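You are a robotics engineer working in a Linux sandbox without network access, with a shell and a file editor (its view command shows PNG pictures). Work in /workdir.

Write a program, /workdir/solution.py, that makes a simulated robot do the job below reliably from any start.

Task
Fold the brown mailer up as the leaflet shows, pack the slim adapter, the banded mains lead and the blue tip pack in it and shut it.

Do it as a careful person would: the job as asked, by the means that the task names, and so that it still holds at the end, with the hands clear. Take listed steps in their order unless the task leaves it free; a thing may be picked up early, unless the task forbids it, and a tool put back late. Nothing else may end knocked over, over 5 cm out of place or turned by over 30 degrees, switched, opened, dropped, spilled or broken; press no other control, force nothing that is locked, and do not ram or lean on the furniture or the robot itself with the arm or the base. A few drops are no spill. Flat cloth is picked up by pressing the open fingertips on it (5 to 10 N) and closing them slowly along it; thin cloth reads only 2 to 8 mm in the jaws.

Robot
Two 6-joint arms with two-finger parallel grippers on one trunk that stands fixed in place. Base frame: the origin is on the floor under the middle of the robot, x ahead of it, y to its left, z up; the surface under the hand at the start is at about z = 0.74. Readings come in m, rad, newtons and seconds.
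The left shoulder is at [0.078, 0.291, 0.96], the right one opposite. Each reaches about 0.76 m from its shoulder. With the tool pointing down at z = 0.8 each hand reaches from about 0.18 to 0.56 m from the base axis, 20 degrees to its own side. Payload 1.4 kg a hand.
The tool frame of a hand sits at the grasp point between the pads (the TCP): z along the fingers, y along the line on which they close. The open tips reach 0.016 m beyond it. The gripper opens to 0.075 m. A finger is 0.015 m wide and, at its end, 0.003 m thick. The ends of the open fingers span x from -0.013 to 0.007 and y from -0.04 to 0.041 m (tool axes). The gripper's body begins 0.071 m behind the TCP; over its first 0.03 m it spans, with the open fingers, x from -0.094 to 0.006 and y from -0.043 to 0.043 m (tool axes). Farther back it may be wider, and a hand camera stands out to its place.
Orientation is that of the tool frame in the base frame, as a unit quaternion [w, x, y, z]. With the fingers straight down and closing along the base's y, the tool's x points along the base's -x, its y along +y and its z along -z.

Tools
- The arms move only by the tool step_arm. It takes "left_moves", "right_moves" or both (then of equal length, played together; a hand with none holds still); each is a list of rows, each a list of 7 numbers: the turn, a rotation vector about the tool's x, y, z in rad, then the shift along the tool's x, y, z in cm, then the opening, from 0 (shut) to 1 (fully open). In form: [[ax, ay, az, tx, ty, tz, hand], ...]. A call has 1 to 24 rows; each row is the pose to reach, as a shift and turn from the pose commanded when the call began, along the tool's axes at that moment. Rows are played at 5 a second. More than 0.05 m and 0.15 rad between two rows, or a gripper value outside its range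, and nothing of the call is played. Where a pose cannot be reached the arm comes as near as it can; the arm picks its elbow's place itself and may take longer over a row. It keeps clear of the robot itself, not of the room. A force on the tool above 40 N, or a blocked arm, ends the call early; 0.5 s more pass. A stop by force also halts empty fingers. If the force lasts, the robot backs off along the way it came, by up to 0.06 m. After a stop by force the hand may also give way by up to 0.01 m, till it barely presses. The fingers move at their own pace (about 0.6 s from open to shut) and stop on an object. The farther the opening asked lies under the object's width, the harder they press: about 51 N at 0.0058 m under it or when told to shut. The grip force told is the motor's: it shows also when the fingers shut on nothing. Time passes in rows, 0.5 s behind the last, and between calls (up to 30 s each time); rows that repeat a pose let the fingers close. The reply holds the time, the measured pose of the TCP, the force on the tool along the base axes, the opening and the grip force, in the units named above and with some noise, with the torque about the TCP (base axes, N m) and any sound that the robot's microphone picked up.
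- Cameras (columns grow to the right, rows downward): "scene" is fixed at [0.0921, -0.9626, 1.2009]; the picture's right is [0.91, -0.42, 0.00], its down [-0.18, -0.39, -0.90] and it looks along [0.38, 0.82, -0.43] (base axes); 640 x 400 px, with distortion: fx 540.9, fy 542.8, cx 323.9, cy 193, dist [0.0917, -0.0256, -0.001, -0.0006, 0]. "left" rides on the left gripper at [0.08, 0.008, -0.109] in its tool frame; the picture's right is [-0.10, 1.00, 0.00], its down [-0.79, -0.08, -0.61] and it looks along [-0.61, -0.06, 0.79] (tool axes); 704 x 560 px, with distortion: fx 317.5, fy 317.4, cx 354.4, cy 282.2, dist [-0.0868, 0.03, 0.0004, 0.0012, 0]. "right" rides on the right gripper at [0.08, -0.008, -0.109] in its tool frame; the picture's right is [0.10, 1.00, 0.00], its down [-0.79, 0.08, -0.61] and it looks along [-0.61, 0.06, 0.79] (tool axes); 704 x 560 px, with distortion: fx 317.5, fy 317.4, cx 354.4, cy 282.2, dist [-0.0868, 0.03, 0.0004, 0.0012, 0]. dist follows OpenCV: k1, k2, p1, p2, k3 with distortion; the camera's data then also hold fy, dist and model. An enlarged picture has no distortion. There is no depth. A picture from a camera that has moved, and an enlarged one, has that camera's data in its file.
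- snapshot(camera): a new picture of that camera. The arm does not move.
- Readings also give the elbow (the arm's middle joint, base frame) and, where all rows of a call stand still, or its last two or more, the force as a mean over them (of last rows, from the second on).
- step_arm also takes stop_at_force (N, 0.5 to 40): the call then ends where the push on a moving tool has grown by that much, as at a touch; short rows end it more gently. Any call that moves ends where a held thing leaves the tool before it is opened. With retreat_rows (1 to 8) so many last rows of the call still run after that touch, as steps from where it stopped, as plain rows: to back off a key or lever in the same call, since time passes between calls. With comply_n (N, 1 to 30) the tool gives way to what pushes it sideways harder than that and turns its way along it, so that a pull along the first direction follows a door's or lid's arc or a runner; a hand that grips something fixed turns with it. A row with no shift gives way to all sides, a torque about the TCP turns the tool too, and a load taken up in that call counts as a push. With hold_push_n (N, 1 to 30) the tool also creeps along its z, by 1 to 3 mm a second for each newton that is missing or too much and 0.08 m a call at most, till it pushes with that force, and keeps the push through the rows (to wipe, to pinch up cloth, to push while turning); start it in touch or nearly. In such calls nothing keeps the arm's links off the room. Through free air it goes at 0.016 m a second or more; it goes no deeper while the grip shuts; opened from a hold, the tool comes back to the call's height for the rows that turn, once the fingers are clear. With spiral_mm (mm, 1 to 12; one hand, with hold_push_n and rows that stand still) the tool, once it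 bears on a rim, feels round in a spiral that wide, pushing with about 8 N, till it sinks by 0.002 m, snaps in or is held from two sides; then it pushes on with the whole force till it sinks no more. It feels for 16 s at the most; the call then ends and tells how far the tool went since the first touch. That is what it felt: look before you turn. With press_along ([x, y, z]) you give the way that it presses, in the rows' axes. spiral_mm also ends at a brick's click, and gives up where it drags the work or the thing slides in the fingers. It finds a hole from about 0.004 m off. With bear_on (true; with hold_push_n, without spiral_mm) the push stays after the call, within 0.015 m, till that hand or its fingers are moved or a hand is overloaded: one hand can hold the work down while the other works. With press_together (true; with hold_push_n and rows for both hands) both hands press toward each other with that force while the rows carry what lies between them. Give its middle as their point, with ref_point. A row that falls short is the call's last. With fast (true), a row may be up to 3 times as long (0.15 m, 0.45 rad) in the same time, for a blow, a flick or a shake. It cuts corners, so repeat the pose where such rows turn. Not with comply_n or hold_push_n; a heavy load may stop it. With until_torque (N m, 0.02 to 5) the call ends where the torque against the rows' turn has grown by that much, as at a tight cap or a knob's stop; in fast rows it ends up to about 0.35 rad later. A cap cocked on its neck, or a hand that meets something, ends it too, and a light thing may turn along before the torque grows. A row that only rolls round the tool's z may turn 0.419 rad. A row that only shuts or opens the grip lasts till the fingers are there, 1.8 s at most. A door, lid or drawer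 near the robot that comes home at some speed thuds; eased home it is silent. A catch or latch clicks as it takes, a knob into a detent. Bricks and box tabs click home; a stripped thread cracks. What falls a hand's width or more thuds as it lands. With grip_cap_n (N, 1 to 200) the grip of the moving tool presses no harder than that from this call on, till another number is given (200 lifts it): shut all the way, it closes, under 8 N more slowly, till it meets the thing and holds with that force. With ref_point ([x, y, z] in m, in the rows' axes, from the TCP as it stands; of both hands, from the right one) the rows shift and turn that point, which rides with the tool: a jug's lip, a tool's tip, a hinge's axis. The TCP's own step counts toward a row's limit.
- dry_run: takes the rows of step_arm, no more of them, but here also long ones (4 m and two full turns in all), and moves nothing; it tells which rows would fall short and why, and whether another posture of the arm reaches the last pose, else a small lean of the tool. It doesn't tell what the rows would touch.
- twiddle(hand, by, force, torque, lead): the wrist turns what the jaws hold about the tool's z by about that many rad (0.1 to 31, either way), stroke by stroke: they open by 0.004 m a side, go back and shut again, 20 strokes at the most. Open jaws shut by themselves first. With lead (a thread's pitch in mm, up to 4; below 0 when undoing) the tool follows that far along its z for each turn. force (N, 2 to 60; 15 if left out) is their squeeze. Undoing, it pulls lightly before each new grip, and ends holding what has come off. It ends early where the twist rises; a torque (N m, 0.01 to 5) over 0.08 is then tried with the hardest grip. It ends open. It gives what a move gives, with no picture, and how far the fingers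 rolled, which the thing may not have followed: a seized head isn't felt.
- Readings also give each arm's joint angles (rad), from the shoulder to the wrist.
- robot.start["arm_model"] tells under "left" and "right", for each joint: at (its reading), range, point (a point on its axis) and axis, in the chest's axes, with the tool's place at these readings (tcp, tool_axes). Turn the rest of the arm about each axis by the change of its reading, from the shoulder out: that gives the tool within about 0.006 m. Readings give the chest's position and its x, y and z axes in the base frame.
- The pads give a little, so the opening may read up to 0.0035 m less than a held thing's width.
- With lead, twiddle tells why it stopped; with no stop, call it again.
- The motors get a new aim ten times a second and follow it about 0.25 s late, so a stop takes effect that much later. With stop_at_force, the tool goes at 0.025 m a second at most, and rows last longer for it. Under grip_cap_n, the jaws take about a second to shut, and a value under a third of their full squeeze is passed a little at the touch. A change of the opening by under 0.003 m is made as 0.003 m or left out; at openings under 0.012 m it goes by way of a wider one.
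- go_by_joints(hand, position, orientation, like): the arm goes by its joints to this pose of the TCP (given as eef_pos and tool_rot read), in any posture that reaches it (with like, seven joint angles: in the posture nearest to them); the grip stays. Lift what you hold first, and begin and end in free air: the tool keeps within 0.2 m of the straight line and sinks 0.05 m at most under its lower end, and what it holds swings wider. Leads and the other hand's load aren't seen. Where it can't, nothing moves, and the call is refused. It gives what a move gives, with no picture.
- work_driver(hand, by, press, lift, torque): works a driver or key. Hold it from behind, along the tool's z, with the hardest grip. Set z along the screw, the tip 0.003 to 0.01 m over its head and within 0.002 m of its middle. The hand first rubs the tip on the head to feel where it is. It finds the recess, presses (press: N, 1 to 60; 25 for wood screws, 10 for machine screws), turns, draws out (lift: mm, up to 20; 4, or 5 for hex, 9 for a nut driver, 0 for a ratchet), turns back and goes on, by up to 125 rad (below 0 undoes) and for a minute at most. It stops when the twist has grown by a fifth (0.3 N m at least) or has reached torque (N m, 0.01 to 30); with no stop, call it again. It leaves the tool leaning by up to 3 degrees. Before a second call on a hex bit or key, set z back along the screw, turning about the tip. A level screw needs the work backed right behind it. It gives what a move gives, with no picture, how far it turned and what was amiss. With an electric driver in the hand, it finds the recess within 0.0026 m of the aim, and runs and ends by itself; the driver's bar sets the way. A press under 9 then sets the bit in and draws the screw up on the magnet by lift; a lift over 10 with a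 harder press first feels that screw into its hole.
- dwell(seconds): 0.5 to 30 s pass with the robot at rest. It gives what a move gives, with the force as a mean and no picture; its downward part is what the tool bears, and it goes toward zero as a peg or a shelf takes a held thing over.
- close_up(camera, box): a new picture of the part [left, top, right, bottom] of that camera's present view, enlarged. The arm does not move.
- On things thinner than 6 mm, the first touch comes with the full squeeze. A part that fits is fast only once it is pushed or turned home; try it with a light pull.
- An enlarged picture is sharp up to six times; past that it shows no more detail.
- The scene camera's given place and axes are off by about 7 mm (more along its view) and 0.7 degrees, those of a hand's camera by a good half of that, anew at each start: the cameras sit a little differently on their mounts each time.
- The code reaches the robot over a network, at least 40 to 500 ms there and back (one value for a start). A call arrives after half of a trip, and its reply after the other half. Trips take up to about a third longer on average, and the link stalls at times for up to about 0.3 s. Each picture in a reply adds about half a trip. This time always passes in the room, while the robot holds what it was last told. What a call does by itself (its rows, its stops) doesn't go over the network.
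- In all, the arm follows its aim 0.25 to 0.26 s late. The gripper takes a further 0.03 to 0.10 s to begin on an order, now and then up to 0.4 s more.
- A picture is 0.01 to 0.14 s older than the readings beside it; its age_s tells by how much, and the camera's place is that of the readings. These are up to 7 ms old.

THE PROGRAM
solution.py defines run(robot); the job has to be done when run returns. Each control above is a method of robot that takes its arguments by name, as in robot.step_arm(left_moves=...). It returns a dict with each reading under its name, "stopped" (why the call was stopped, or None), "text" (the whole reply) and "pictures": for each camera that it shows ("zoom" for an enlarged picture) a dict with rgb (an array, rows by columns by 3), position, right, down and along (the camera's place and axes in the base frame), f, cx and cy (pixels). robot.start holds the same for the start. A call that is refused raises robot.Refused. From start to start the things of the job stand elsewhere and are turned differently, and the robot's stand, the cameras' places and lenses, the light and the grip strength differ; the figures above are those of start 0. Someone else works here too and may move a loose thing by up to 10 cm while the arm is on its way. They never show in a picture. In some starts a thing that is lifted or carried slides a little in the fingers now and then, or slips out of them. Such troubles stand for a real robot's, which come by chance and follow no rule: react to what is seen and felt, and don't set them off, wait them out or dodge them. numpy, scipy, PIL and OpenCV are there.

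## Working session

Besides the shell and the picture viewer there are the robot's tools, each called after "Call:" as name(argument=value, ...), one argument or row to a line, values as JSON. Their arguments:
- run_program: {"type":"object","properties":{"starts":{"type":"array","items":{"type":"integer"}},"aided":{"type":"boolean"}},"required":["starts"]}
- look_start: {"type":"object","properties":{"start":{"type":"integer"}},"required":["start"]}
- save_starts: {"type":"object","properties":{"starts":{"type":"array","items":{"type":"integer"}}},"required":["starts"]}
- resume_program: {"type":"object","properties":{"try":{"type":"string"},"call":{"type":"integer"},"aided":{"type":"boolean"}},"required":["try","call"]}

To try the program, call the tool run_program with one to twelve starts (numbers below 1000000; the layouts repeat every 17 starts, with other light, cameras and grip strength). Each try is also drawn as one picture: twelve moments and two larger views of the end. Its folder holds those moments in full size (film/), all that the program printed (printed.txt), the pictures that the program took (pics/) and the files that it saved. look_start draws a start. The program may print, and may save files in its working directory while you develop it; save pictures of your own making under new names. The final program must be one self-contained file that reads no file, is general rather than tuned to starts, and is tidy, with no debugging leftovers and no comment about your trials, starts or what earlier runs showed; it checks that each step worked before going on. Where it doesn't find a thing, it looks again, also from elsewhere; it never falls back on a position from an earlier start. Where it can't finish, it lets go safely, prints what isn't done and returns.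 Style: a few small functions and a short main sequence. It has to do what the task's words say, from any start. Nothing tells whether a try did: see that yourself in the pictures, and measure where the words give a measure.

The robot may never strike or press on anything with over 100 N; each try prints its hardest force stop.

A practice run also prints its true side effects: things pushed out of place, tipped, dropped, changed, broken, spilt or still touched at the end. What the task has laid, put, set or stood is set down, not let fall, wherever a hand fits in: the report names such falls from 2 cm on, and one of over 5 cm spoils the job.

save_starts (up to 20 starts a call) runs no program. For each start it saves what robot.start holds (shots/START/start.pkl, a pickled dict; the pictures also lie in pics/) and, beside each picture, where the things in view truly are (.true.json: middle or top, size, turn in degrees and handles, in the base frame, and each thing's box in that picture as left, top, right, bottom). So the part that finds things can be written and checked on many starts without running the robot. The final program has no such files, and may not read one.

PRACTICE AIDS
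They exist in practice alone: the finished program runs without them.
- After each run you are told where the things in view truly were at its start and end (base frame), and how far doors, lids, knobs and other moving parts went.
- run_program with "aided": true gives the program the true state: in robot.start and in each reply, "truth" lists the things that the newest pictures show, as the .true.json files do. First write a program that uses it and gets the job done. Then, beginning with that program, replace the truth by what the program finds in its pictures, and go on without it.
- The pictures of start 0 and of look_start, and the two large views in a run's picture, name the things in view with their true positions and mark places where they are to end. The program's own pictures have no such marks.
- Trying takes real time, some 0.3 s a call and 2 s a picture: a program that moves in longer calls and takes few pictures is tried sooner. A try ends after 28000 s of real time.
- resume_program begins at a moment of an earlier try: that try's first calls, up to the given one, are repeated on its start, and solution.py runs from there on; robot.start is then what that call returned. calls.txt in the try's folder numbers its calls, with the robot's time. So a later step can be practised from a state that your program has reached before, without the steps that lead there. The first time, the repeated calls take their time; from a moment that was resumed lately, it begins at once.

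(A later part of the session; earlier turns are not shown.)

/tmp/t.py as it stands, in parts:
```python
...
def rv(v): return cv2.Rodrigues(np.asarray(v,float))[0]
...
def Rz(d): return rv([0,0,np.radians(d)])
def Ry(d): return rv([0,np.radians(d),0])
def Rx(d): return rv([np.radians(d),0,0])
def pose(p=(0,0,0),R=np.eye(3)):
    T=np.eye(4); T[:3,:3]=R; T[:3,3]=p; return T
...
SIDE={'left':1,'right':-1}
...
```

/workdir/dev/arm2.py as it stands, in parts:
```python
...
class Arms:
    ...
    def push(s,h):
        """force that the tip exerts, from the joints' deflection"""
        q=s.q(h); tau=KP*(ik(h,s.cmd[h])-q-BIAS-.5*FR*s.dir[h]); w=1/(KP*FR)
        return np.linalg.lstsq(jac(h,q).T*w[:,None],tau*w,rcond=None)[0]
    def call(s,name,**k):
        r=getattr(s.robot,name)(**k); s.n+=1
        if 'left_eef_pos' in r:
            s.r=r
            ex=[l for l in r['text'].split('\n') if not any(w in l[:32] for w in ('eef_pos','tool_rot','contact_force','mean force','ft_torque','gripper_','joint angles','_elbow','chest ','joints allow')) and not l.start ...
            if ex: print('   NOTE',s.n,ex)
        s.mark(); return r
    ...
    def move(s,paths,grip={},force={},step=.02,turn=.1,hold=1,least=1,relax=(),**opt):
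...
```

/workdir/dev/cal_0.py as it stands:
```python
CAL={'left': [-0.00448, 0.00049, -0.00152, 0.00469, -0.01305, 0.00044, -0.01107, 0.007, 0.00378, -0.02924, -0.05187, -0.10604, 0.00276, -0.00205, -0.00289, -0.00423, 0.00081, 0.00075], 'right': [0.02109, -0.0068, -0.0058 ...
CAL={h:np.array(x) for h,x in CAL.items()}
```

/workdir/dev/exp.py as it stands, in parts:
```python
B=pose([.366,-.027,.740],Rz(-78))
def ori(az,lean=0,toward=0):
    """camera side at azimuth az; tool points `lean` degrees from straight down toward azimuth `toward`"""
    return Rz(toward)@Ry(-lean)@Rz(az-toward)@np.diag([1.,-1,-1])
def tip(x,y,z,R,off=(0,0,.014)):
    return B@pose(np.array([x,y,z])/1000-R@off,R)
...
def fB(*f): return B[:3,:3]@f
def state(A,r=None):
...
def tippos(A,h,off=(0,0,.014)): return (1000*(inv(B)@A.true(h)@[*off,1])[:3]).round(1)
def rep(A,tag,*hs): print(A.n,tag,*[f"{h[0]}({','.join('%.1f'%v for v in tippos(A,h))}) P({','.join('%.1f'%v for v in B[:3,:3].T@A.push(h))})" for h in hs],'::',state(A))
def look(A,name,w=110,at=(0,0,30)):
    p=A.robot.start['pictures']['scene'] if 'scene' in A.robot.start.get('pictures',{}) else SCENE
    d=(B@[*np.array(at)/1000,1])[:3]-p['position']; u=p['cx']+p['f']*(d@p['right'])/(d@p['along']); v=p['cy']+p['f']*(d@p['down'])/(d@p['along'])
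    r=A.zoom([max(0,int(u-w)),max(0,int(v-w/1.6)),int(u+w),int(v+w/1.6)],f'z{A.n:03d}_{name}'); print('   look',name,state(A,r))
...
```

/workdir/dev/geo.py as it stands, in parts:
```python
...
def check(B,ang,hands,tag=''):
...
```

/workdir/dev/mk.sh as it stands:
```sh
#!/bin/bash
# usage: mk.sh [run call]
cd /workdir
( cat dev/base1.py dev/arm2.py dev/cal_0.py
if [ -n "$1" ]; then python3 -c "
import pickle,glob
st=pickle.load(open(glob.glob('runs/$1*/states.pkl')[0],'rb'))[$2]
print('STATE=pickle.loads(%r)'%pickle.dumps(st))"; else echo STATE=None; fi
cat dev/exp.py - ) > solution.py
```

```bash
cd /workdir; dev/mk.sh 020 18 <<'EOF'
def main(A):
    g=.7; w=37.5*g+1
    def P(x,z,roll,yaw,lean,piv=-1,y=-42):
        R=Rz(yaw)@Ry(lean)@Rx(roll)@ori(180)
        s=np.sign((ori(180)@[0,1,0])[1])*piv
        return tip(x,y,z,R,off=(.0065,s*w/1000,.014))
    def rp(t):
        s=np.sign((ori(180)@[0,1,0])[1])
        print(A.n,t,tippos(A,'right',(.0065,s*w/1000,.014)),tippos(A,'right',(.0065,-s*w/1000,.014)),(B[:3,:3].T@A.push('right')).round(1),state(A))
    A.move({'right':P(243,-1,10,-4,0)},turn=.06,hold=0); rp('yaw')
    A.move({'right':P(241,3,8,-6,15)},turn=.06,hold=0); rp('lean')
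    A.move({'right':P(236,6,4,-6,30)},force={'right':fB(-4,0,0)},turn=.06,hold=0); rp('lean')
    look(A,'a',40,(230,0,10))
    A.move({'right':P(232,8,0,0,30)},force={'right':fB(-2,0,0)},turn=.06,hold=0); rp('lean')
    for x,z in [(226,15),(218,25),(205,35),(185,45),(160,50),(140,50)]:
        A.move({'right':P(x,z,0,0,30)},force={'right':fB(0,0,0)},step=.005); rp(f'{x},{z}')
    look(A,'b',90,(130,0,30))
    A.move({'right':P(220,40,0,0,30)},step=.01); rp('back')
    A.call('dwell',seconds=3); rp('wait')
    look(A,'c',90,(130,0,30))
EOF
```

```text
(no output)
```

Call:
resume_program(
  try="020_start0",
  call=18,
  aided=true,
)

```text
start 0: the program ran to its end; ended at 78 s after 15 calls; force stops 0; side effects: sample box is still touched; picture: runs/021_start0/film.png
truly, at the start (base frame, m): brown mailer middle [0.366, -0.027, 0.741], turned -78.0 degrees; slim adapter middle [0.411, 0.278, 0.753], turned -7.0 degrees; brown mailer inside top [0.37, -0.026, 0.743], turned -78.0 degrees; banded mains lead middle [0.544, 0.354, 0.749], turned -165.0 degrees; blue tip pack middle [0.369, -0.336, 0.749], turned -59.0 degrees; brown mailer right front ear middle [0.299, -0.173, 0.741], turned to -0.0 degrees (shut 90.0, open 0.0); brown mailer right outer wall middle [0.395, -0.161, 0.741], turned to 0.0 degrees (shut 90.0, open 0.0); brown mailer front wall middle [0.27, -0.047, 0.741], turned to 0.0 degrees (shut 90.0, open 0.0); brown mailer left inner wall middle [0.321, 0.18, 0.741], turned to 0.0 degrees (shut 90.0, open 0.0); brown mailer left wall top middle [0.328, 0.144, 0.741], turned to 0.0 degrees (shut 90.0, open 0.0); brown mailer right wall top middle [0.403, -0.197, 0.741], turned to 0.0 degrees (shut 90.0, open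 0.0); brown mailer left outer wall middle [0.336, 0.108, 0.741], turned to 0.0 degrees (shut 90.0, open 0.0); brown mailer left front ear middle [0.244, 0.079, 0.741], turned to -0.0 degrees (shut 90.0, open 0.0); brown mailer right inner wall middle [0.411, -0.233, 0.741], turned to 0.0 degrees (shut 90.0, open 0.0); brown mailer right back ear middle [0.488, -0.132, 0.741], turned to 0.0 degrees (shut 90.0, open 0.0); brown mailer left back ear middle [0.433, 0.12, 0.741], turned to 0.0 degrees (shut 90.0, open 0.0)
truly, at the end (base frame, m): brown mailer middle [0.396, -0.007, 0.741], turned -79.0 degrees; slim adapter middle [0.411, 0.278, 0.753], turned -7.0 degrees; brown mailer inside top [0.399, -0.006, 0.743], turned -79.0 degrees; banded mains lead middle [0.544, 0.354, 0.749], turned -165.0 degrees; blue tip pack middle [0.369, -0.336, 0.749], turned -59.0 degrees; brown mailer right inner wall middle [0.435, -0.204, 0.784], turned to 11.2 degrees (shut 90.0, open 0.0); brown mailer right wall top middle [0.429, -0.175, 0.762], turned to 10.7 degrees (shut 90.0, open 0.0); brown mailer front wall middle [0.3, -0.026, 0.742], turned to 0.2 degrees (shut 90.0, open 0.0); brown mailer right outer wall middle [0.422, -0.14, 0.751], turned to 15.8 degrees (shut 90.0, open 0.0); brown mailer back wall middle [0.492, 0.012, 0.742], turned to 0.0 degrees (shut 90.0, open 0.0); brown mailer left outer wall middle [0.369, 0.128, 0.742], turned to 0.2 degrees (shut 90.0, open 0.0); brown mailer right front ear middle [0.326, -0.152, 0.742], turned to 0.0 degrees (shut 90.0, open 0.0); brown mailer left front ear middle [0.276, 0.101, 0.742], turned to 0.0 degrees (shut 90.0, open 0.0); brown mailer right back ear middle [0.516, -0.114, 0.742], turned to 0.2 degrees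 (shut 90.0, open 0.0); brown mailer left back ear middle [0.465, 0.138, 0.742], turned to 0.0 degrees (shut 90.0, open 0.0); brown mailer left wall top middle [0.361, 0.165, 0.742], turned to -0.1 degrees (shut 90.0, open 0.0)
truly, parts that move: brown mailer right front ear turns from 90 (shut) to 0 (open) degrees: -0 at the start, -0 to -0 on the way, 0 at the end; brown mailer right outer wall turns from 90 (shut) to 0 (open) degrees: 0 at the start, 0 to 37.3 on the way, 15.8 at the end; brown mailer front wall turns from 90 (shut) to 0 (open) degrees: 0 at the start, 0 to 0.2 on the way, 0.2 at the end; brown mailer left inner wall turns from 90 (shut) to 0 (open) degrees: 0 at the start, 0 to 0 on the way, 0 at the end; brown mailer left wall top turns from 90 (shut) to 0 (open) degrees: 0 at the start, -0.1 to 0 on the way, -0.1 at the end; brown mailer right wall top turns from 90 (shut) to 0 (open) degrees: 0 at the start, 0 to 22.9 on the way, 10.7 at the end; brown mailer left outer wall turns from 90 (shut) to 0 (open) degrees: 0 at the start, 0 to 0.2 on the way, 0.2 at the end; brown mailer left front ear turns from 90 (shut) to 0 (open) degrees: -0 at the start, -0 to -0 on the way, 0 at the end
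   B [0.393, -0.017, 0.741] -79.1
19 yaw [238.3   6.7  10. ] [236.5 -46.9   0.7] [-7.2  2.1 -4.1] box -3,1,1 y-80 t0 | Rin 2 | Rtop 2
20 lean [240.9   4.2   7.9] [234.6 -49.6   1.9] [-6.  -0.2  3.2] box -4,1,1 y-80 t0 | Rin 2 | Rtop 2 | Rout 1
21 lean [241.4   5.    6.9] [234.5 -49.    5.2] [-3.1  0.7  2.1] box -5,2,1 y-80 t0 | Rin 2 | Rtop 2 | Rout 2
   look a box -5,2,1 y-80 t0 | Rin 2 | Rtop 2 | Rout 2
23 lean [233.9   9.5   5.8] [234.2 -45.    6.6] [-3.4  0.4 -1.6] box -6,3,1 y-79 t0 | Rin 2 | Rtop 2 | Rout 3
24 226,15 [233.5  10.4  14.3] [233.6 -44.1  14.7] [-3.6  1.3 -2.5] box -6,3,1 y-79 t0 | Rin 3 | Rtop 3 | Rout 5
25 218,25 [231.1  10.9  24.4] [230.8 -43.6  24.3] [-6.   1.7 -3.9] box -6,3,1 y-79 t0 | Rin 6 | Rtop 7 | Rout 5
26 205,35 [223.1  12.   34.6] [222.9 -42.5  34.2] [-7.5  2.7 -4.9] box -6,3,1 y-79 t0 | Rin 15 | Rtop 17 | Rout 1
27 185,45 [193.6  15.   45.7] [193.4 -39.5  45. ] [-3.3  1.2 -1.2] box -9,4,1 y-79 t0 | Rin 25 | Rtop 22 | Rout 8
28 160,50 [171.5  16.5  47.9] [171.2 -38.   47.2] [-4.2  1.2 -1.2] box -10,4,1 y-79 t0 | Rin 21 | Rtop 23 | Rout 20
29 140,50 [152.3  17.9  49.2] [152.  -36.6  48.2] [-4.9  1.3 -2. ] box -10,4,1 y-79 t0 | Rin 12 | Rtop 14 | Rout 37
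   look b box -10,4,1 y-79 t0 | Rin 12 | Rtop 14 | Rout 37
31 back [222.6  13.9  38.4] [222.4 -40.6  38.4] [ 0.2 -0.7  0.5] box -10,5,1 y-79 t0 | Rin 11 | Rtop 11 | Rout 16
32 wait [222.9  14.   38.4] [222.7 -40.5  38.4] [ 0.  -0.7  0.2] box -9,5,1 y-79 t0 | Rin 11 | Rtop 11 | Rout 16
   look c box -9,5,1 y-79 t0 | Rin 11 | Rtop 11 | Rout 16
```

```bash
cd /workdir; dev/mk.sh 021 32 <<'EOF'
def main(A):
    def P(x,z,lean=35): return tip(x,0,z,Ry(lean)@ori(180),off=(.0065,0,.014))
    A.move({},force={'left':fB(3,0,-5)})
    for a in [60,90,110,130]:
        def arc(a,r=52): return P(103+r*np.cos(np.radians(a)),r*np.sin(np.radians(a)))
        A.move({'right':[P(190,30),arc(40),arc(min(a,70)),arc(min(a,100)),arc(a)]},force={'right':fB(-5,0,0)},step=.01); rep(A,f'a{a}','right','left')
        look(A,'b',90,(130,0,30))
        A.move({'right':[arc(min(a,90)-15),P(190,30)]},force={'right':fB(0,0,0)},step=.01); rep(A,'back')
    A.call('dwell',seconds=20); rep(A,'wait')
    look(A,'c',90,(130,0,30))
EOF
```

```text
(no output)
```

Call:
resume_program(
  try="021_start0",
  call=32,
  aided=true,
)

```text
start 0: the program ran to its end; ended at 132 s after 15 calls; force stops 0; side effects: sample box is still touched; picture: runs/022_start0/film.png
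truly, at the start (base frame, m): brown mailer middle [0.366, -0.027, 0.741], turned -78.0 degrees; slim adapter middle [0.411, 0.278, 0.753], turned -7.0 degrees; brown mailer inside top [0.37, -0.026, 0.743], turned -78.0 degrees; banded mains lead middle [0.544, 0.354, 0.749], turned -165.0 degrees; blue tip pack middle [0.369, -0.336, 0.749], turned -59.0 degrees; brown mailer right front ear middle [0.299, -0.173, 0.741], turned to -0.0 degrees (shut 90.0, open 0.0); brown mailer right outer wall middle [0.395, -0.161, 0.741], turned to 0.0 degrees (shut 90.0, open 0.0); brown mailer front wall middle [0.27, -0.047, 0.741], turned to 0.0 degrees (shut 90.0, open 0.0); brown mailer left inner wall middle [0.321, 0.18, 0.741], turned to 0.0 degrees (shut 90.0, open 0.0); brown mailer left wall top middle [0.328, 0.144, 0.741], turned to 0.0 degrees (shut 90.0, open 0.0); brown mailer right wall top middle [0.403, -0.197, 0.741], turned to 0.0 degrees (shut 90.0, open 0.0); brown mailer left outer wall middle [0.336, 0.108, 0.741], turned to 0.0 degrees (shut 90.0, open 0.0); brown mailer left front ear middle [0.244, 0.079, 0.741], turned to -0.0 degrees (shut 90.0, open 0.0); brown mailer right inner wall middle [0.411, -0.233, 0.741], turned to 0.0 degrees (shut 90.0, open 0.0); brown mailer right back ear middle [0.488, -0.132, 0.741], turned to 0.0 degrees (shut 90.0, open 0.0); brown mailer left back ear middle [0.433, 0.12, 0.741], turned to 0.0 degrees (shut 90.0, open 0.0)
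truly, at the end (base frame, m): brown mailer middle [0.397, -0.009, 0.741], turned -78.0 degrees; slim adapter middle [0.411, 0.278, 0.753], turned -7.0 degrees; brown mailer inside top [0.401, -0.008, 0.743], turned -78.0 degrees; banded mains lead middle [0.544, 0.354, 0.749], turned -165.0 degrees; blue tip pack middle [0.369, -0.336, 0.749], turned -59.0 degrees; brown mailer front wall middle [0.301, -0.029, 0.742], turned to 0.2 degrees (shut 90.0, open 0.0); brown mailer right wall top middle [0.422, -0.13, 0.81], turned to 9.8 degrees (shut 90.0, open 0.0); brown mailer right outer wall middle [0.42, -0.12, 0.774], turned to 72.8 degrees (shut 90.0, open 0.0); brown mailer right inner wall middle [0.422, -0.129, 0.847], turned to 10.1 degrees (shut 90.0, open 0.0); brown mailer back wall middle [0.493, 0.011, 0.741], turned to -0.0 degrees (shut 90.0, open 0.0); brown mailer right back ear middle [0.517, -0.115, 0.742], turned to 0.2 degrees (shut 90.0, open 0.0); brown mailer right front ear middle [0.328, -0.155, 0.742], turned to 0.0 degrees (shut 90.0, open 0.0); brown mailer left outer wall middle [0.369, 0.126, 0.742], turned to 0.1 degrees (shut 90.0, open 0.0); brown mailer left front ear middle [0.276, 0.098, 0.742], turned to 0.0 degrees (shut 90.0, open 0.0); brown mailer left back ear middle [0.465, 0.137, 0.742], turned to 0.0 degrees (shut 90.0, open 0.0); brown mailer left wall top middle [0.361, 0.162, 0.742], turned to -0.1 degrees (shut 90.0, open 0.0)
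truly, parts that move: brown mailer right front ear turns from 90 (shut) to 0 (open) degrees: -0 at the start, -0 to -0 on the way, 0 at the end; brown mailer right outer wall turns from 90 (shut) to 0 (open) degrees: 0 at the start, 0 to 135.6 on the way, 72.8 at the end; brown mailer front wall turns from 90 (shut) to 0 (open) degrees: 0 at the start, 0 to 0.2 on the way, 0.2 at the end; brown mailer left inner wall turns from 90 (shut) to 0 (open) degrees: 0 at the start, 0 to 0 on the way, 0 at the end; brown mailer left wall top turns from 90 (shut) to 0 (open) degrees: 0 at the start, -0.1 to 0 on the way, -0.1 at the end; brown mailer right wall top turns from 90 (shut) to 0 (open) degrees: 0 at the start, 0 to 22.9 on the way, 9.8 at the end; brown mailer left outer wall turns from 90 (shut) to 0 (open) degrees: 0 at the start, 0 to 0.2 on the way, 0.1 at the end; brown mailer left front ear turns from 90 (shut) to 0 (open) degrees: -0 at the start, -0 to -0 on the way, 0 at the end
   B [0.396, -0.007, 0.741] -78.6
34 a60 r(126.9,-0.9,42.1) P(-2.7,-0.0,1.3) l(8.2,-18.0,2.2) P(5.7,0.2,-10.4) :: box 0,0,1 y-78 t0 | Rtop 10 | Rout 67 | Rin 10
   look b box 0,0,1 y-78 t0 | Rtop 10 | Rout 67 | Rin 10
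36 back :: box 0,0,1 y-78 t0 | Rin 10 | Rtop 10 | Rout 32
37 a90 r(96.8,-1.6,56.2) P(-2.5,0.8,-0.4) l(8.7,-17.9,2.2) P(5.6,0.2,-10.4) :: box 0,0,1 y-78 t0 | Rtop 10 | Rout 102 | Rin 10
   look b box 0,0,1 y-78 t0 | Rtop 10 | Rout 102 | Rin 10
39 back :: box 0,0,1 y-78 t0 | Rtop 10 | Rin 10 | Rout 52
40 a110 r(77.6,-3.0,50.6) P(-1.5,0.5,0.6) l(9.4,-17.8,2.4) P(5.5,0.2,-10.4) :: box 1,-0,1 y-78 t0 | Rtop 10 | Rout 121 | Rin 10
   look b box 1,-0,1 y-78 t0 | Rtop 10 | Rout 121 | Rin 10
42 back :: box 1,-0,1 y-78 t0 | Rtop 10 | Rout 63 | Rin 10
43 a130 r(62.3,-3.1,43.3) P(-2.4,1.3,-0.4) l(9.5,-17.8,2.3) P(5.2,0.2,-10.1) :: box 1,-0,1 y-78 t0 | Rtop 10 | Rout 136 | Rin 10
   look b box 1,-0,1 y-78 t0 | Rtop 10 | Rout 136 | Rin 10
45 back :: box 1,-0,1 y-78 t0 | Rtop 10 | Rout 73 | Rin 10
46 wait :: box 2,1,1 y-78 t0 | Rtop 10 | Rout 73 | Rin 10
   look c box 2,1,1 y-78 t0 | Rtop 10 | Rout 73 | Rin 10
```

```bash
cd /workdir; dev/mk.sh 017 9 <<'EOF'
def ang(A,n): return [t['now'] for t in A.r['truth'] if t['name']=='brown mailer '+n][0]
def main(A):
    for g,lam,N,dn in [(1,12,3,3),(1,12,6,3),(1,25,3,3),(0,15,3,3),(0,25,3,3),(0,8,3,3)]:
        R=Rx(lam)@ori(0); s=-np.sign((R@[0,1,0])[1]); off=(0,s*.0375 if g else -s*.002,.014)
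        def P(y,z): return tip(62,y,z,R,off=off)
        A.move({'right':[P(-140,20)]},grip={'right':g},force={'right':fB(0,0,0)})
        A.move({'right':[P(-135,6),P(-135,2),P(-135,-2)]},step=.003)
        a=tippos(A,'right',off)
        A.move({'right':P(-132,-2)},force={'right':fB(0,N+dn+1,-dn)},relax=['right'],least=5,hold=0)
        b=tippos(A,'right',off)
        A.move({},force={'right':fB(0,N,0)},least=2,hold=0)
        A.move({'right':P(-132,10)},step=.002,hold=0)
        c=tippos(A,'right',off); f1=ang(A,'front wall'); p=(B[:3,:3].T@A.push('right')).round(1)
        A.call('dwell',seconds=4); f2=ang(A,'front wall'); d=tippos(A,'right',off)
        print(A.n,g,lam,N,a,b,c,p,f1,'|',d,f2)
        A.move({'right':P(-142,14)},force={'right':fB(0,0,0)},least=3)
    rep(A,'end')
EOF
```

```text
(no output)
```

Call:
resume_program(
  try="017_start0",
  call=9,
  aided=true,
)

```text
start 0: the program ran to its end; ended at 128 s after 42 calls; force stops 0; side effects: sample box is still touched; picture: runs/023_start0/film.png
truly, at the start (base frame, m): brown mailer middle [0.366, -0.027, 0.741], turned -78.0 degrees; slim adapter middle [0.411, 0.278, 0.753], turned -7.0 degrees; brown mailer inside top [0.37, -0.026, 0.743], turned -78.0 degrees; banded mains lead middle [0.544, 0.354, 0.749], turned -165.0 degrees; blue tip pack middle [0.369, -0.336, 0.749], turned -59.0 degrees; brown mailer right front ear middle [0.299, -0.173, 0.741], turned to -0.0 degrees (shut 90.0, open 0.0); brown mailer right outer wall middle [0.395, -0.161, 0.741], turned to 0.0 degrees (shut 90.0, open 0.0); brown mailer front wall middle [0.27, -0.047, 0.741], turned to 0.0 degrees (shut 90.0, open 0.0); brown mailer left inner wall middle [0.321, 0.18, 0.741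], turned to 0.0 degrees (shut 90.0, open 0.0); brown mailer left wall top middle [0.328, 0.144, 0.741], turned to 0.0 degrees (shut 90.0, open 0.0); brown mailer right wall top middle [0.403, -0.197, 0.741], turned to 0.0 degrees (shut 90.0, open 0.0); brown mailer left outer wall middle [0.336, 0.108, 0.741], turned to 0.0 degrees (shut 90.0, open 0.0); brown mailer left front ear middle [0.244, 0.079, 0.741], turned to -0.0 degrees (shut 90.0, open 0.0); brown mailer right inner wall middle [0.411, -0.233, 0.741], turned to 0.0 degrees (shut 90.0, open 0.0); brown mailer right back ear middle [0.488, -0.132, 0.741], turned to 0.0 degrees (shut 90.0, open 0.0); brown mailer left back ear middle [0.433, 0.12, 0.741], turned to 0.0 degrees (shut 90.0, open 0.0)
truly, at the end (base frame, m): brown mailer middle [0.39, -0.011, 0.741], turned -79.0 degrees; slim adapter middle [0.411, 0.278, 0.753], turned -7.0 degrees; brown mailer inside top [0.394, -0.01, 0.743], turned -79.0 degrees; banded mains lead middle [0.544, 0.354, 0.749], turned -165.0 degrees; blue tip pack middle [0.369, -0.336, 0.749], turned -59.0 degrees; brown mailer back wall middle [0.487, 0.007, 0.741], turned to 0.0 degrees (shut 90.0, open 0.0); brown mailer front wall middle [0.294, -0.029, 0.741], turned to 0.0 degrees (shut 90.0, open 0.0); brown mailer right front ear middle [0.319, -0.155, 0.742], turned to 0.0 degrees (shut 90.0, open 0.0); brown mailer left outer wall middle [0.365, 0.124, 0.742], turned to 0.1 degrees (shut 90.0, open 0.0); brown mailer left back ear middle [0.462, 0.134, 0.742], turned to 0.0 degrees (shut 90.0, open 0.0); brown mailer right outer wall middle [0.415, -0.146, 0.742], turned to 0.0 degrees (shut 90.0, open 0.0); brown mailer left wall top middle [0.358, 0.161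, 0.742], turned to -0.0 degrees (shut 90.0, open 0.0); brown mailer left front ear middle [0.272, 0.098, 0.742], turned to 0.0 degrees (shut 90.0, open 0.0); brown mailer right back ear middle [0.509, -0.12, 0.742], turned to 0.2 degrees (shut 90.0, open 0.0); brown mailer lid middle [0.581, 0.025, 0.741], turned to -0.0 degrees (shut 90.0, open 0.0); brown mailer right wall top middle [0.422, -0.183, 0.742], turned to -0.0 degrees (shut 90.0, open 0.0)
truly, parts that move: brown mailer right front ear turns from 90 (shut) to 0 (open) degrees: -0 at the start, -0 to -0 on the way, 0 at the end; brown mailer right outer wall turns from 90 (shut) to 0 (open) degrees: 0 at the start, 0 to 0 on the way, 0 at the end; brown mailer front wall turns from 90 (shut) to 0 (open) degrees: 0 at the start, 0 to 7.5 on the way, 0 at the end; brown mailer left inner wall turns from 90 (shut) to 0 (open) degrees: 0 at the start, 0 to 0 on the way, 0 at the end; brown mailer left wall top turns from 90 (shut) to 0 (open) degrees: 0 at the start, 0 to 0 on the way, -0 at the end; brown mailer right wall top turns from 90 (shut) to 0 (open) degrees: 0 at the start, 0 to 0 on the way, -0 at the end; brown mailer left outer wall turns from 90 (shut) to 0 (open) degrees: 0 at the start, 0 to 0.1 on the way, 0.1 at the end; brown mailer left front ear turns from 90 (shut) to 0 (open) degrees: -0 at the start, -0 to -0 on the way, 0 at the end
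   B [0.388, -0.01, 0.741] -79.9
15 1 12 3 [  59.7 -134.9   -1. ] [  63.1 -131.     0.1] [  52.4 -117.1   16.6] [0.4 1.1 0.5] 0.9 | [  51.7 -116.1   17.4] 0.9
22 1 12 6 [  61.  -133.9   -1.1] [  64.  -125.9    0.7] [  63.4 -125.     8.8] [-0.3  3.6  2.5] 6.8 | [  63.3 -124.9    9.8] 7.5
29 1 25 3 [  63.2 -137.7   -0.4] [  61.4 -126.6    2.4] [  48.4 -116.3   17.2] [ 0.9 -0.8  2.4] 0.0 | [  48.2 -116.1   17.8] 0.0
   NOTE 31 ["right hand out of reach, approached as far as the arm can: row 1 (row 1: the arm would meet the robot's body; short by 0.007 m and 0.035 rad)"]
36 0 15 3 [  59.7 -104.4   17.9] [ 51.1 -85.3  26.3] [ 49.1 -85.7  45.4] [-0.7 -3.  -7.2] 0.0 | [ 48.4 -85.4  46.1] 0.0
43 0 25 3 [  64.6 -108.8   14.2] [ 52.7 -90.9  24.6] [ 49.1 -89.9  46.8] [-0.2 -5.1 -6.1] 0.0 | [ 48.5 -89.7  47.3] 0.0
50 0 8 3 [  58.4 -102.1   18.7] [ 48.7 -77.2  27.7] [ 49.9 -81.4  44.7] [-0.9 -2.9 -8. ] 0.0 | [ 49.5 -81.   45.6] 0.0
51 end :: box 1,2,1 y-79 t0
```

```bash
cd /workdir/dev; cat >> geo.py <<'E'
def aim(az,inward=0,back=0): return rv(np.radians([back,inward,0]))@Rz(az)@np.diag([1.,-1,-1])
def at(B,h,x,y,z,R,fy=0):
    s=-SIDE[h]; M=np.diag([s,1,1]); N=np.diag([1,s,1])
    p=np.array([x,y,z])/1000-R@[0,fy/1000,.014]
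    return B@pose(M@p,M@R@N)
E
cat > t1.py <<'E'
from geo import *
for x0,y0,yaw in [(.385,.02,-90),(.365,.02,-90)]:
    B=pose([x0,y0,.74],Rz(yaw)); print(x0)
    L=lambda *a,**k:at(B,'left',*a,**k); R=lambda *a,**k:at(B,'right',*a,**k)
    print((aim(-90)@[0,1,0]).round(),(aim(0)@[0,1,0]).round())
    for sg in (15,25):
        check(B,{},{'left':(L(155,205,0,aim(-90,12,sg),fy=-37.5),1),'right':(R(50,185,3,aim(-60,20,30)),0)},f'wing trick {sg}')
    hold=(R(80,-42,3,aim(-115,50,22)),0)
    check(B,{'Lwing':15},{'left':(L(160,200,4,aim(-110,45,20)),0),'right':hold},'wedge')
    check(B,{'Lwing':45},{'left':(L(98,190,4,aim(-110,45,20)),0),'right':hold},'wedge')
    for th,r,lid,o in [(20,115,5,aim(-105,48,15)),(45,95,10,aim(-100,50,10)),(70,70,10,aim(-90,50,0)),(90,55,10,aim(-90,50,0)),(130,55,10,aim(-90,45,0)),(160,55,10,aim(-90,35,0))]:
        t=np.radians(th)
        check(B,{'Lwing':22,'B':th,'lid':lid},{'left':(L(72,64+r*np.cos(t)+7*np.sin(t),r*np.sin(t)-2*np.cos(t),o),0),'right':hold},f'B{th}')
    hold=(L(50,14,3,aim(0,30,0)),0)
    an={'B':87,'lid':5,'Lwing':22}
    check(B,an,{'right':(R(55,-138,0,aim(0,0,12),fy=37.5),1),'left':hold},'Ftrick')
    for th in (15,45,90,130,165):
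        t=np.radians(th)
        check(B,{**an,'F':th},{'right':(R(55,-64-max(50*np.cos(t),0)*1.3-min(50*np.cos(t),0),50*np.sin(t)-8*np.cos(t),aim(0,0,12),fy=20),.53),'left':hold},f'F{th}')
E
python3 t1.py
```

```text
0.385
[-1. -0.  0.] [ 0. -1.  0.]
wing trick 15 l: m0.52 Lwing:3/f+0; r: m1.04 lid:1/f-0; arms 85 f--body
wing trick 25 l: m0.98 Lwing:3/f+0; r: m1.04 lid:1/f-0; arms 85 f--body
wedge l: m0.75; r: m0.53 low body 15 base:0/f-0 Rout:6/f-0; arms 310 cam-f+
wedge l: m0.81 lid:3/f-0 Lwing:0/f-0; r: m0.53 low body 15 base:0/f-0 Rout:6/f-0; arms 253 cam-f+
B20 l: m0.76 lid:0/f+0 Lwing:0/f+0; r: m0.53 low body 15 base:0/f-0 Rout:6/f-0; arms 253 cam-f+
B45 l: m0.71 lid:0/f+0 Lwing:0/f+0; r: m0.53 low body 15 base:0/f-0 Rout:6/f-0; arms 232 f--f+
B70 l: m0.68 B:0/f+0 lid:0/f+0 Lwing:0/f+0; r: m0.53 low body 15 base:0/f-0 Rout:6/f-0; arms 205 f--f+
B90 l: m0.68 B:0/f+0 lid:0/f+0 LB:1/f+1 Lwing:0/f-1; r: m0.53 low body 15 base:0/f-0 Rout:6/f-0; arms 188 f--f+
B130 l: m0.77 B:0/f+0 lid:6/f+0 LB:8/f+1; r: m0.53 low body 15 base:0/f-0 Rout:6/f-0 Rwing:0/body; arms 168 f--f+
B160 l: m0.95 B:0/f+0 lid:8/f+0; r: m0.53 low body 15 base:0/f-0 lid:7/f+1 Rout:6/f-0 Rwing:0/f+1; arms 156 f--f+
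Ftrick r: m1.08 F:7/f+0; l: m1.03 base:1/f+0 lid:0/j5 tuck:0/j5 Lwing:0/j5; arms 46 body-f-
F15 r: m1.07 F:3/f+0; l: m1.03 base:1/f+0 lid:0/j5 tuck:0/j5 Lwing:0/j5; arms 52 j4-j5
F45 r: m1.00 F:4/f+0; l: m1.03 base:1/f+0 lid:0/j5 tuck:0/j5 Lwing:0/j5; arms 37 body-body
F90 r: m0.89 F:0/f+0; l: m1.03 base:1/f+0 lid:0/j5 tuck:0/j5 Lwing:0/j5; arms 0 body-body
F130 r: m0.88 F:3/f+0; l: m1.03 base:1/f+0 lid:0/j5 tuck:0/j5 Lwing:0/j5; arms 0 body-f-
F165 r: m0.92 F:6/f+0 tuck:8/j5; l: m1.03 base:1/f+0 F:6/f-1 lid:0/j5 tuck:0/j5 Lwing:0/j5; arms 0 f+-f-
0.365
[-1. -0.  0.] [ 0. -1.  0.]
wing trick 15 l: m0.76 Lwing:3/f+0; r: m1.11 lid:1/f-0; arms 85 f--body
wing trick 25 l: m1.11 Lwing:3/f+0; r: m1.11 lid:1/f-0; arms 85 f--body
wedge l: m0.75; r: m0.45 plate 17 low body 15 base:0/f-0 Rout:6/f-0; arms 310 cam-f+
wedge l: m0.81 lid:3/f-0 Lwing:0/f-0; r: m0.45 plate 17 low body 15 base:0/f-0 Rout:6/f-0; arms 253 cam-f+
B20 l: m0.76 lid:0/f+0 Lwing:0/f+0; r: m0.45 plate 17 low body 15 base:0/f-0 Rout:6/f-0; arms 253 cam-f+
B45 l: m0.71 lid:0/f+0 Lwing:0/f+0; r: m0.45 plate 17 low body 15 base:0/f-0 Rout:6/f-0; arms 232 f--f+
B70 l: m0.68 B:0/f+0 lid:0/f+0 Lwing:0/f+0; r: m0.45 plate 17 low body 15 base:0/f-0 Rout:6/f-0; arms 205 f--f+
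B90 l: m0.68 B:0/f+0 lid:0/f+0 LB:1/f+1 Lwing:0/f-1; r: m0.45 plate 17 low body 15 base:0/f-0 Rout:6/f-0; arms 188 f--f+
B130 l: m0.77 B:0/f+0 lid:6/f+0 LB:8/f+1; r: m0.45 plate 17 low body 15 base:0/f-0 Rout:6/f-0 Rwing:0/body; arms 168 f--f+
B160 l: m0.95 B:0/f+0 lid:8/f+0; r: m0.45 plate 17 low body 15 base:0/f-0 lid:7/f+1 Rout:6/f-0 Rwing:0/f+1; arms 156 f--f+
Ftrick r: m1.04 plate 26 F:7/f+0; l: m1.04 base:1/f+0 lid:0/j5 tuck:0/j5 Lwing:0/j5; arms 46 body-f-
F15 r: m1.03 F:3/f+0; l: m1.04 base:1/f+0 lid:0/j5 tuck:0/j5 Lwing:0/j5; arms 53 j4-j5
F45 r: m1.01 F:4/f+0; l: m1.04 base:1/f+0 lid:0/j5 tuck:0/j5 Lwing:0/j5; arms 37 body-body
F90 r: m0.91 F:0/f+0; l: m1.04 base:1/f+0 lid:0/j5 tuck:0/j5 Lwing:0/j5; arms 0 body-body
F130 r: m0.90 F:3/f+0; l: m1.04 base:1/f+0 lid:0/j5 tuck:0/j5 Lwing:0/j5; arms 0 body-f-
F165 r: m0.95 F:6/f+0; l: m1.04 base:1/f+0 F:6/f-1 lid:0/j5 tuck:0/j5 Lwing:0/j5; arms 0 f+-f-
```

```bash
cd /workdir; ls; ls dev runs; cat dev/mk.sh; cat dev/base1.py
```

```text
dev
pics
runs
shots
solution.py
start0
dev:
arm1.py
arm2.py
base0.py
base1.py
cal0.pkl
cal0.py
cal1.py
cal2.py
cal_0.py
cam.py
exp.py
fit0.py
geo.py
kfit.py
kin0.py
mean.npy
mk.sh
mont.py
showmean.py
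t1.py
tops.py

runs:
002_start0
003_start0
004_start0
005_start0
006_start0
007_start0
008_start0
009_start0
010_start0
011_start0
012_start0
013_start0
014_start0
015_start0
016_start0
017_start0
018_start0
019_start0
020_start0
021_start0
022_start0
023_start0
#!/bin/bash
# usage: mk.sh [run call]
cd /workdir
( cat dev/base1.py dev/arm2.py dev/cal_0.py
if [ -n "$1" ]; then python3 -c "
import pickle,glob
st=pickle.load(open(glob.glob('runs/$1*/states.pkl')[0],'rb'))[$2]
print('STATE=pickle.loads(%r)'%pickle.dumps(st))"; else echo STATE=None; fi
cat dev/exp.py - ) > solution.py
import time, pickle
import numpy as np
import cv2
from scipy.spatial.transform import Rotation as Rot
from PIL import Image
np.set_printoptions(precision=4,suppress=True,linewidth=200)
def q2R(q): return Rot.from_quat([q[1],q[2],q[3],q[0]]).as_matrix()
def R2q(R):
    q=Rot.from_matrix(R).as_quat(); return [float(q[3]),float(q[0]),float(q[1]),float(q[2])]
def rv(v): return cv2.Rodrigues(np.asarray(v,float))[0]
def logR(R): return Rot.from_matrix(R).as_rotvec()
DOWN=np.diag([-1.,1,-1])
def Rz(d): return rv([0,0,np.radians(d)])
def Ry(d): return rv([0,np.radians(d),0])
def Rx(d): return rv([np.radians(d),0,0])
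def pose(p=(0,0,0),R=np.eye(3)):
    T=np.eye(4); T[:3,:3]=R; T[:3,3]=p; return T
inv=np.linalg.inv
SIDE={'left':1,'right':-1}
LO=np.array([-2.58,-1.535,.035,-1.535,.035,-2.059]); HI=np.array([3.01,2.059,3.054,1.535,3.106,2.059])
def fk(hand,q,frames=False):
    s=SIDE[hand]
    T1=pose([.06,.3*s,.96],rv([0,0,-s*q[0]]))
    T2=T1@pose([.02,0,0],rv([0,q[1],0]))
    T3=T2@pose([0,0,.264],rv([0,q[2]-np.pi/2,0]))
    T4=T3@pose([.245,0,.06],rv([0,q[3]-np.pi/2,0]))
    T5=T4@pose([0,0,-.074],rv([s*(q[4]-np.pi/2),0,0]))
    T6=T5@pose([0,0,0],rv([0,0,s*q[5]]))
    T=T6@pose([-.044,0,-.1663],DOWN)
    return [T1,T2,T3,T4,T5,T6,T] if frames else T
def ik(hand,T):
    s=SIDE[hand]
    w=T[:3,:3]@[-.044,0,-.1663]+T[:3,3]-[.06,.3*s,.96]
    az=np.arctan2(w[1],w[0]); A=rv([0,0,-az]); w=A@w; R=A@T[:3,:3]; z=R[:,2]
    side=np.arcsin(np.clip(z[1],-1,1)); pitch=np.arctan2(-z[0],-z[2])
    x,h=w[0]-.02+.074*np.sin(pitch),w[2]+.074*np.cos(pitch)
    L1,L2=.264,np.hypot(.245,.06); d=np.hypot(x,h)
    c=(d*d-L1*L1-L2*L2)/(2*L1*L2)
    if abs(c)>1: return None
    e=np.arccos(c); q2=np.arctan2(x,h)-np.arctan2(L2*np.sin(e),L1+L2*np.cos(e))
    q3=e+np.arctan2(.06,.245); q4=pitch+np.pi-q2-q3
    M=(rv([0,pitch,0])@rv([side,0,0])).T@R@DOWN
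    return np.array([-s*az,q2,q3,q4,np.pi/2+s*side,s*np.arctan2(M[1,0],M[0,0])])
def margin(hand,T):
    q=ik(hand,T)
    if q is None: return -9
    return min((q-LO).min(),(HI-q).min(),q[2]-.24)
def joints(r,hand): return np.delete(np.array(r[hand+'_joint angles'],float),2)
def read(r,hand): return pose(r[hand+'_eef_pos'],q2R(r[hand+'_tool_rot']))
```

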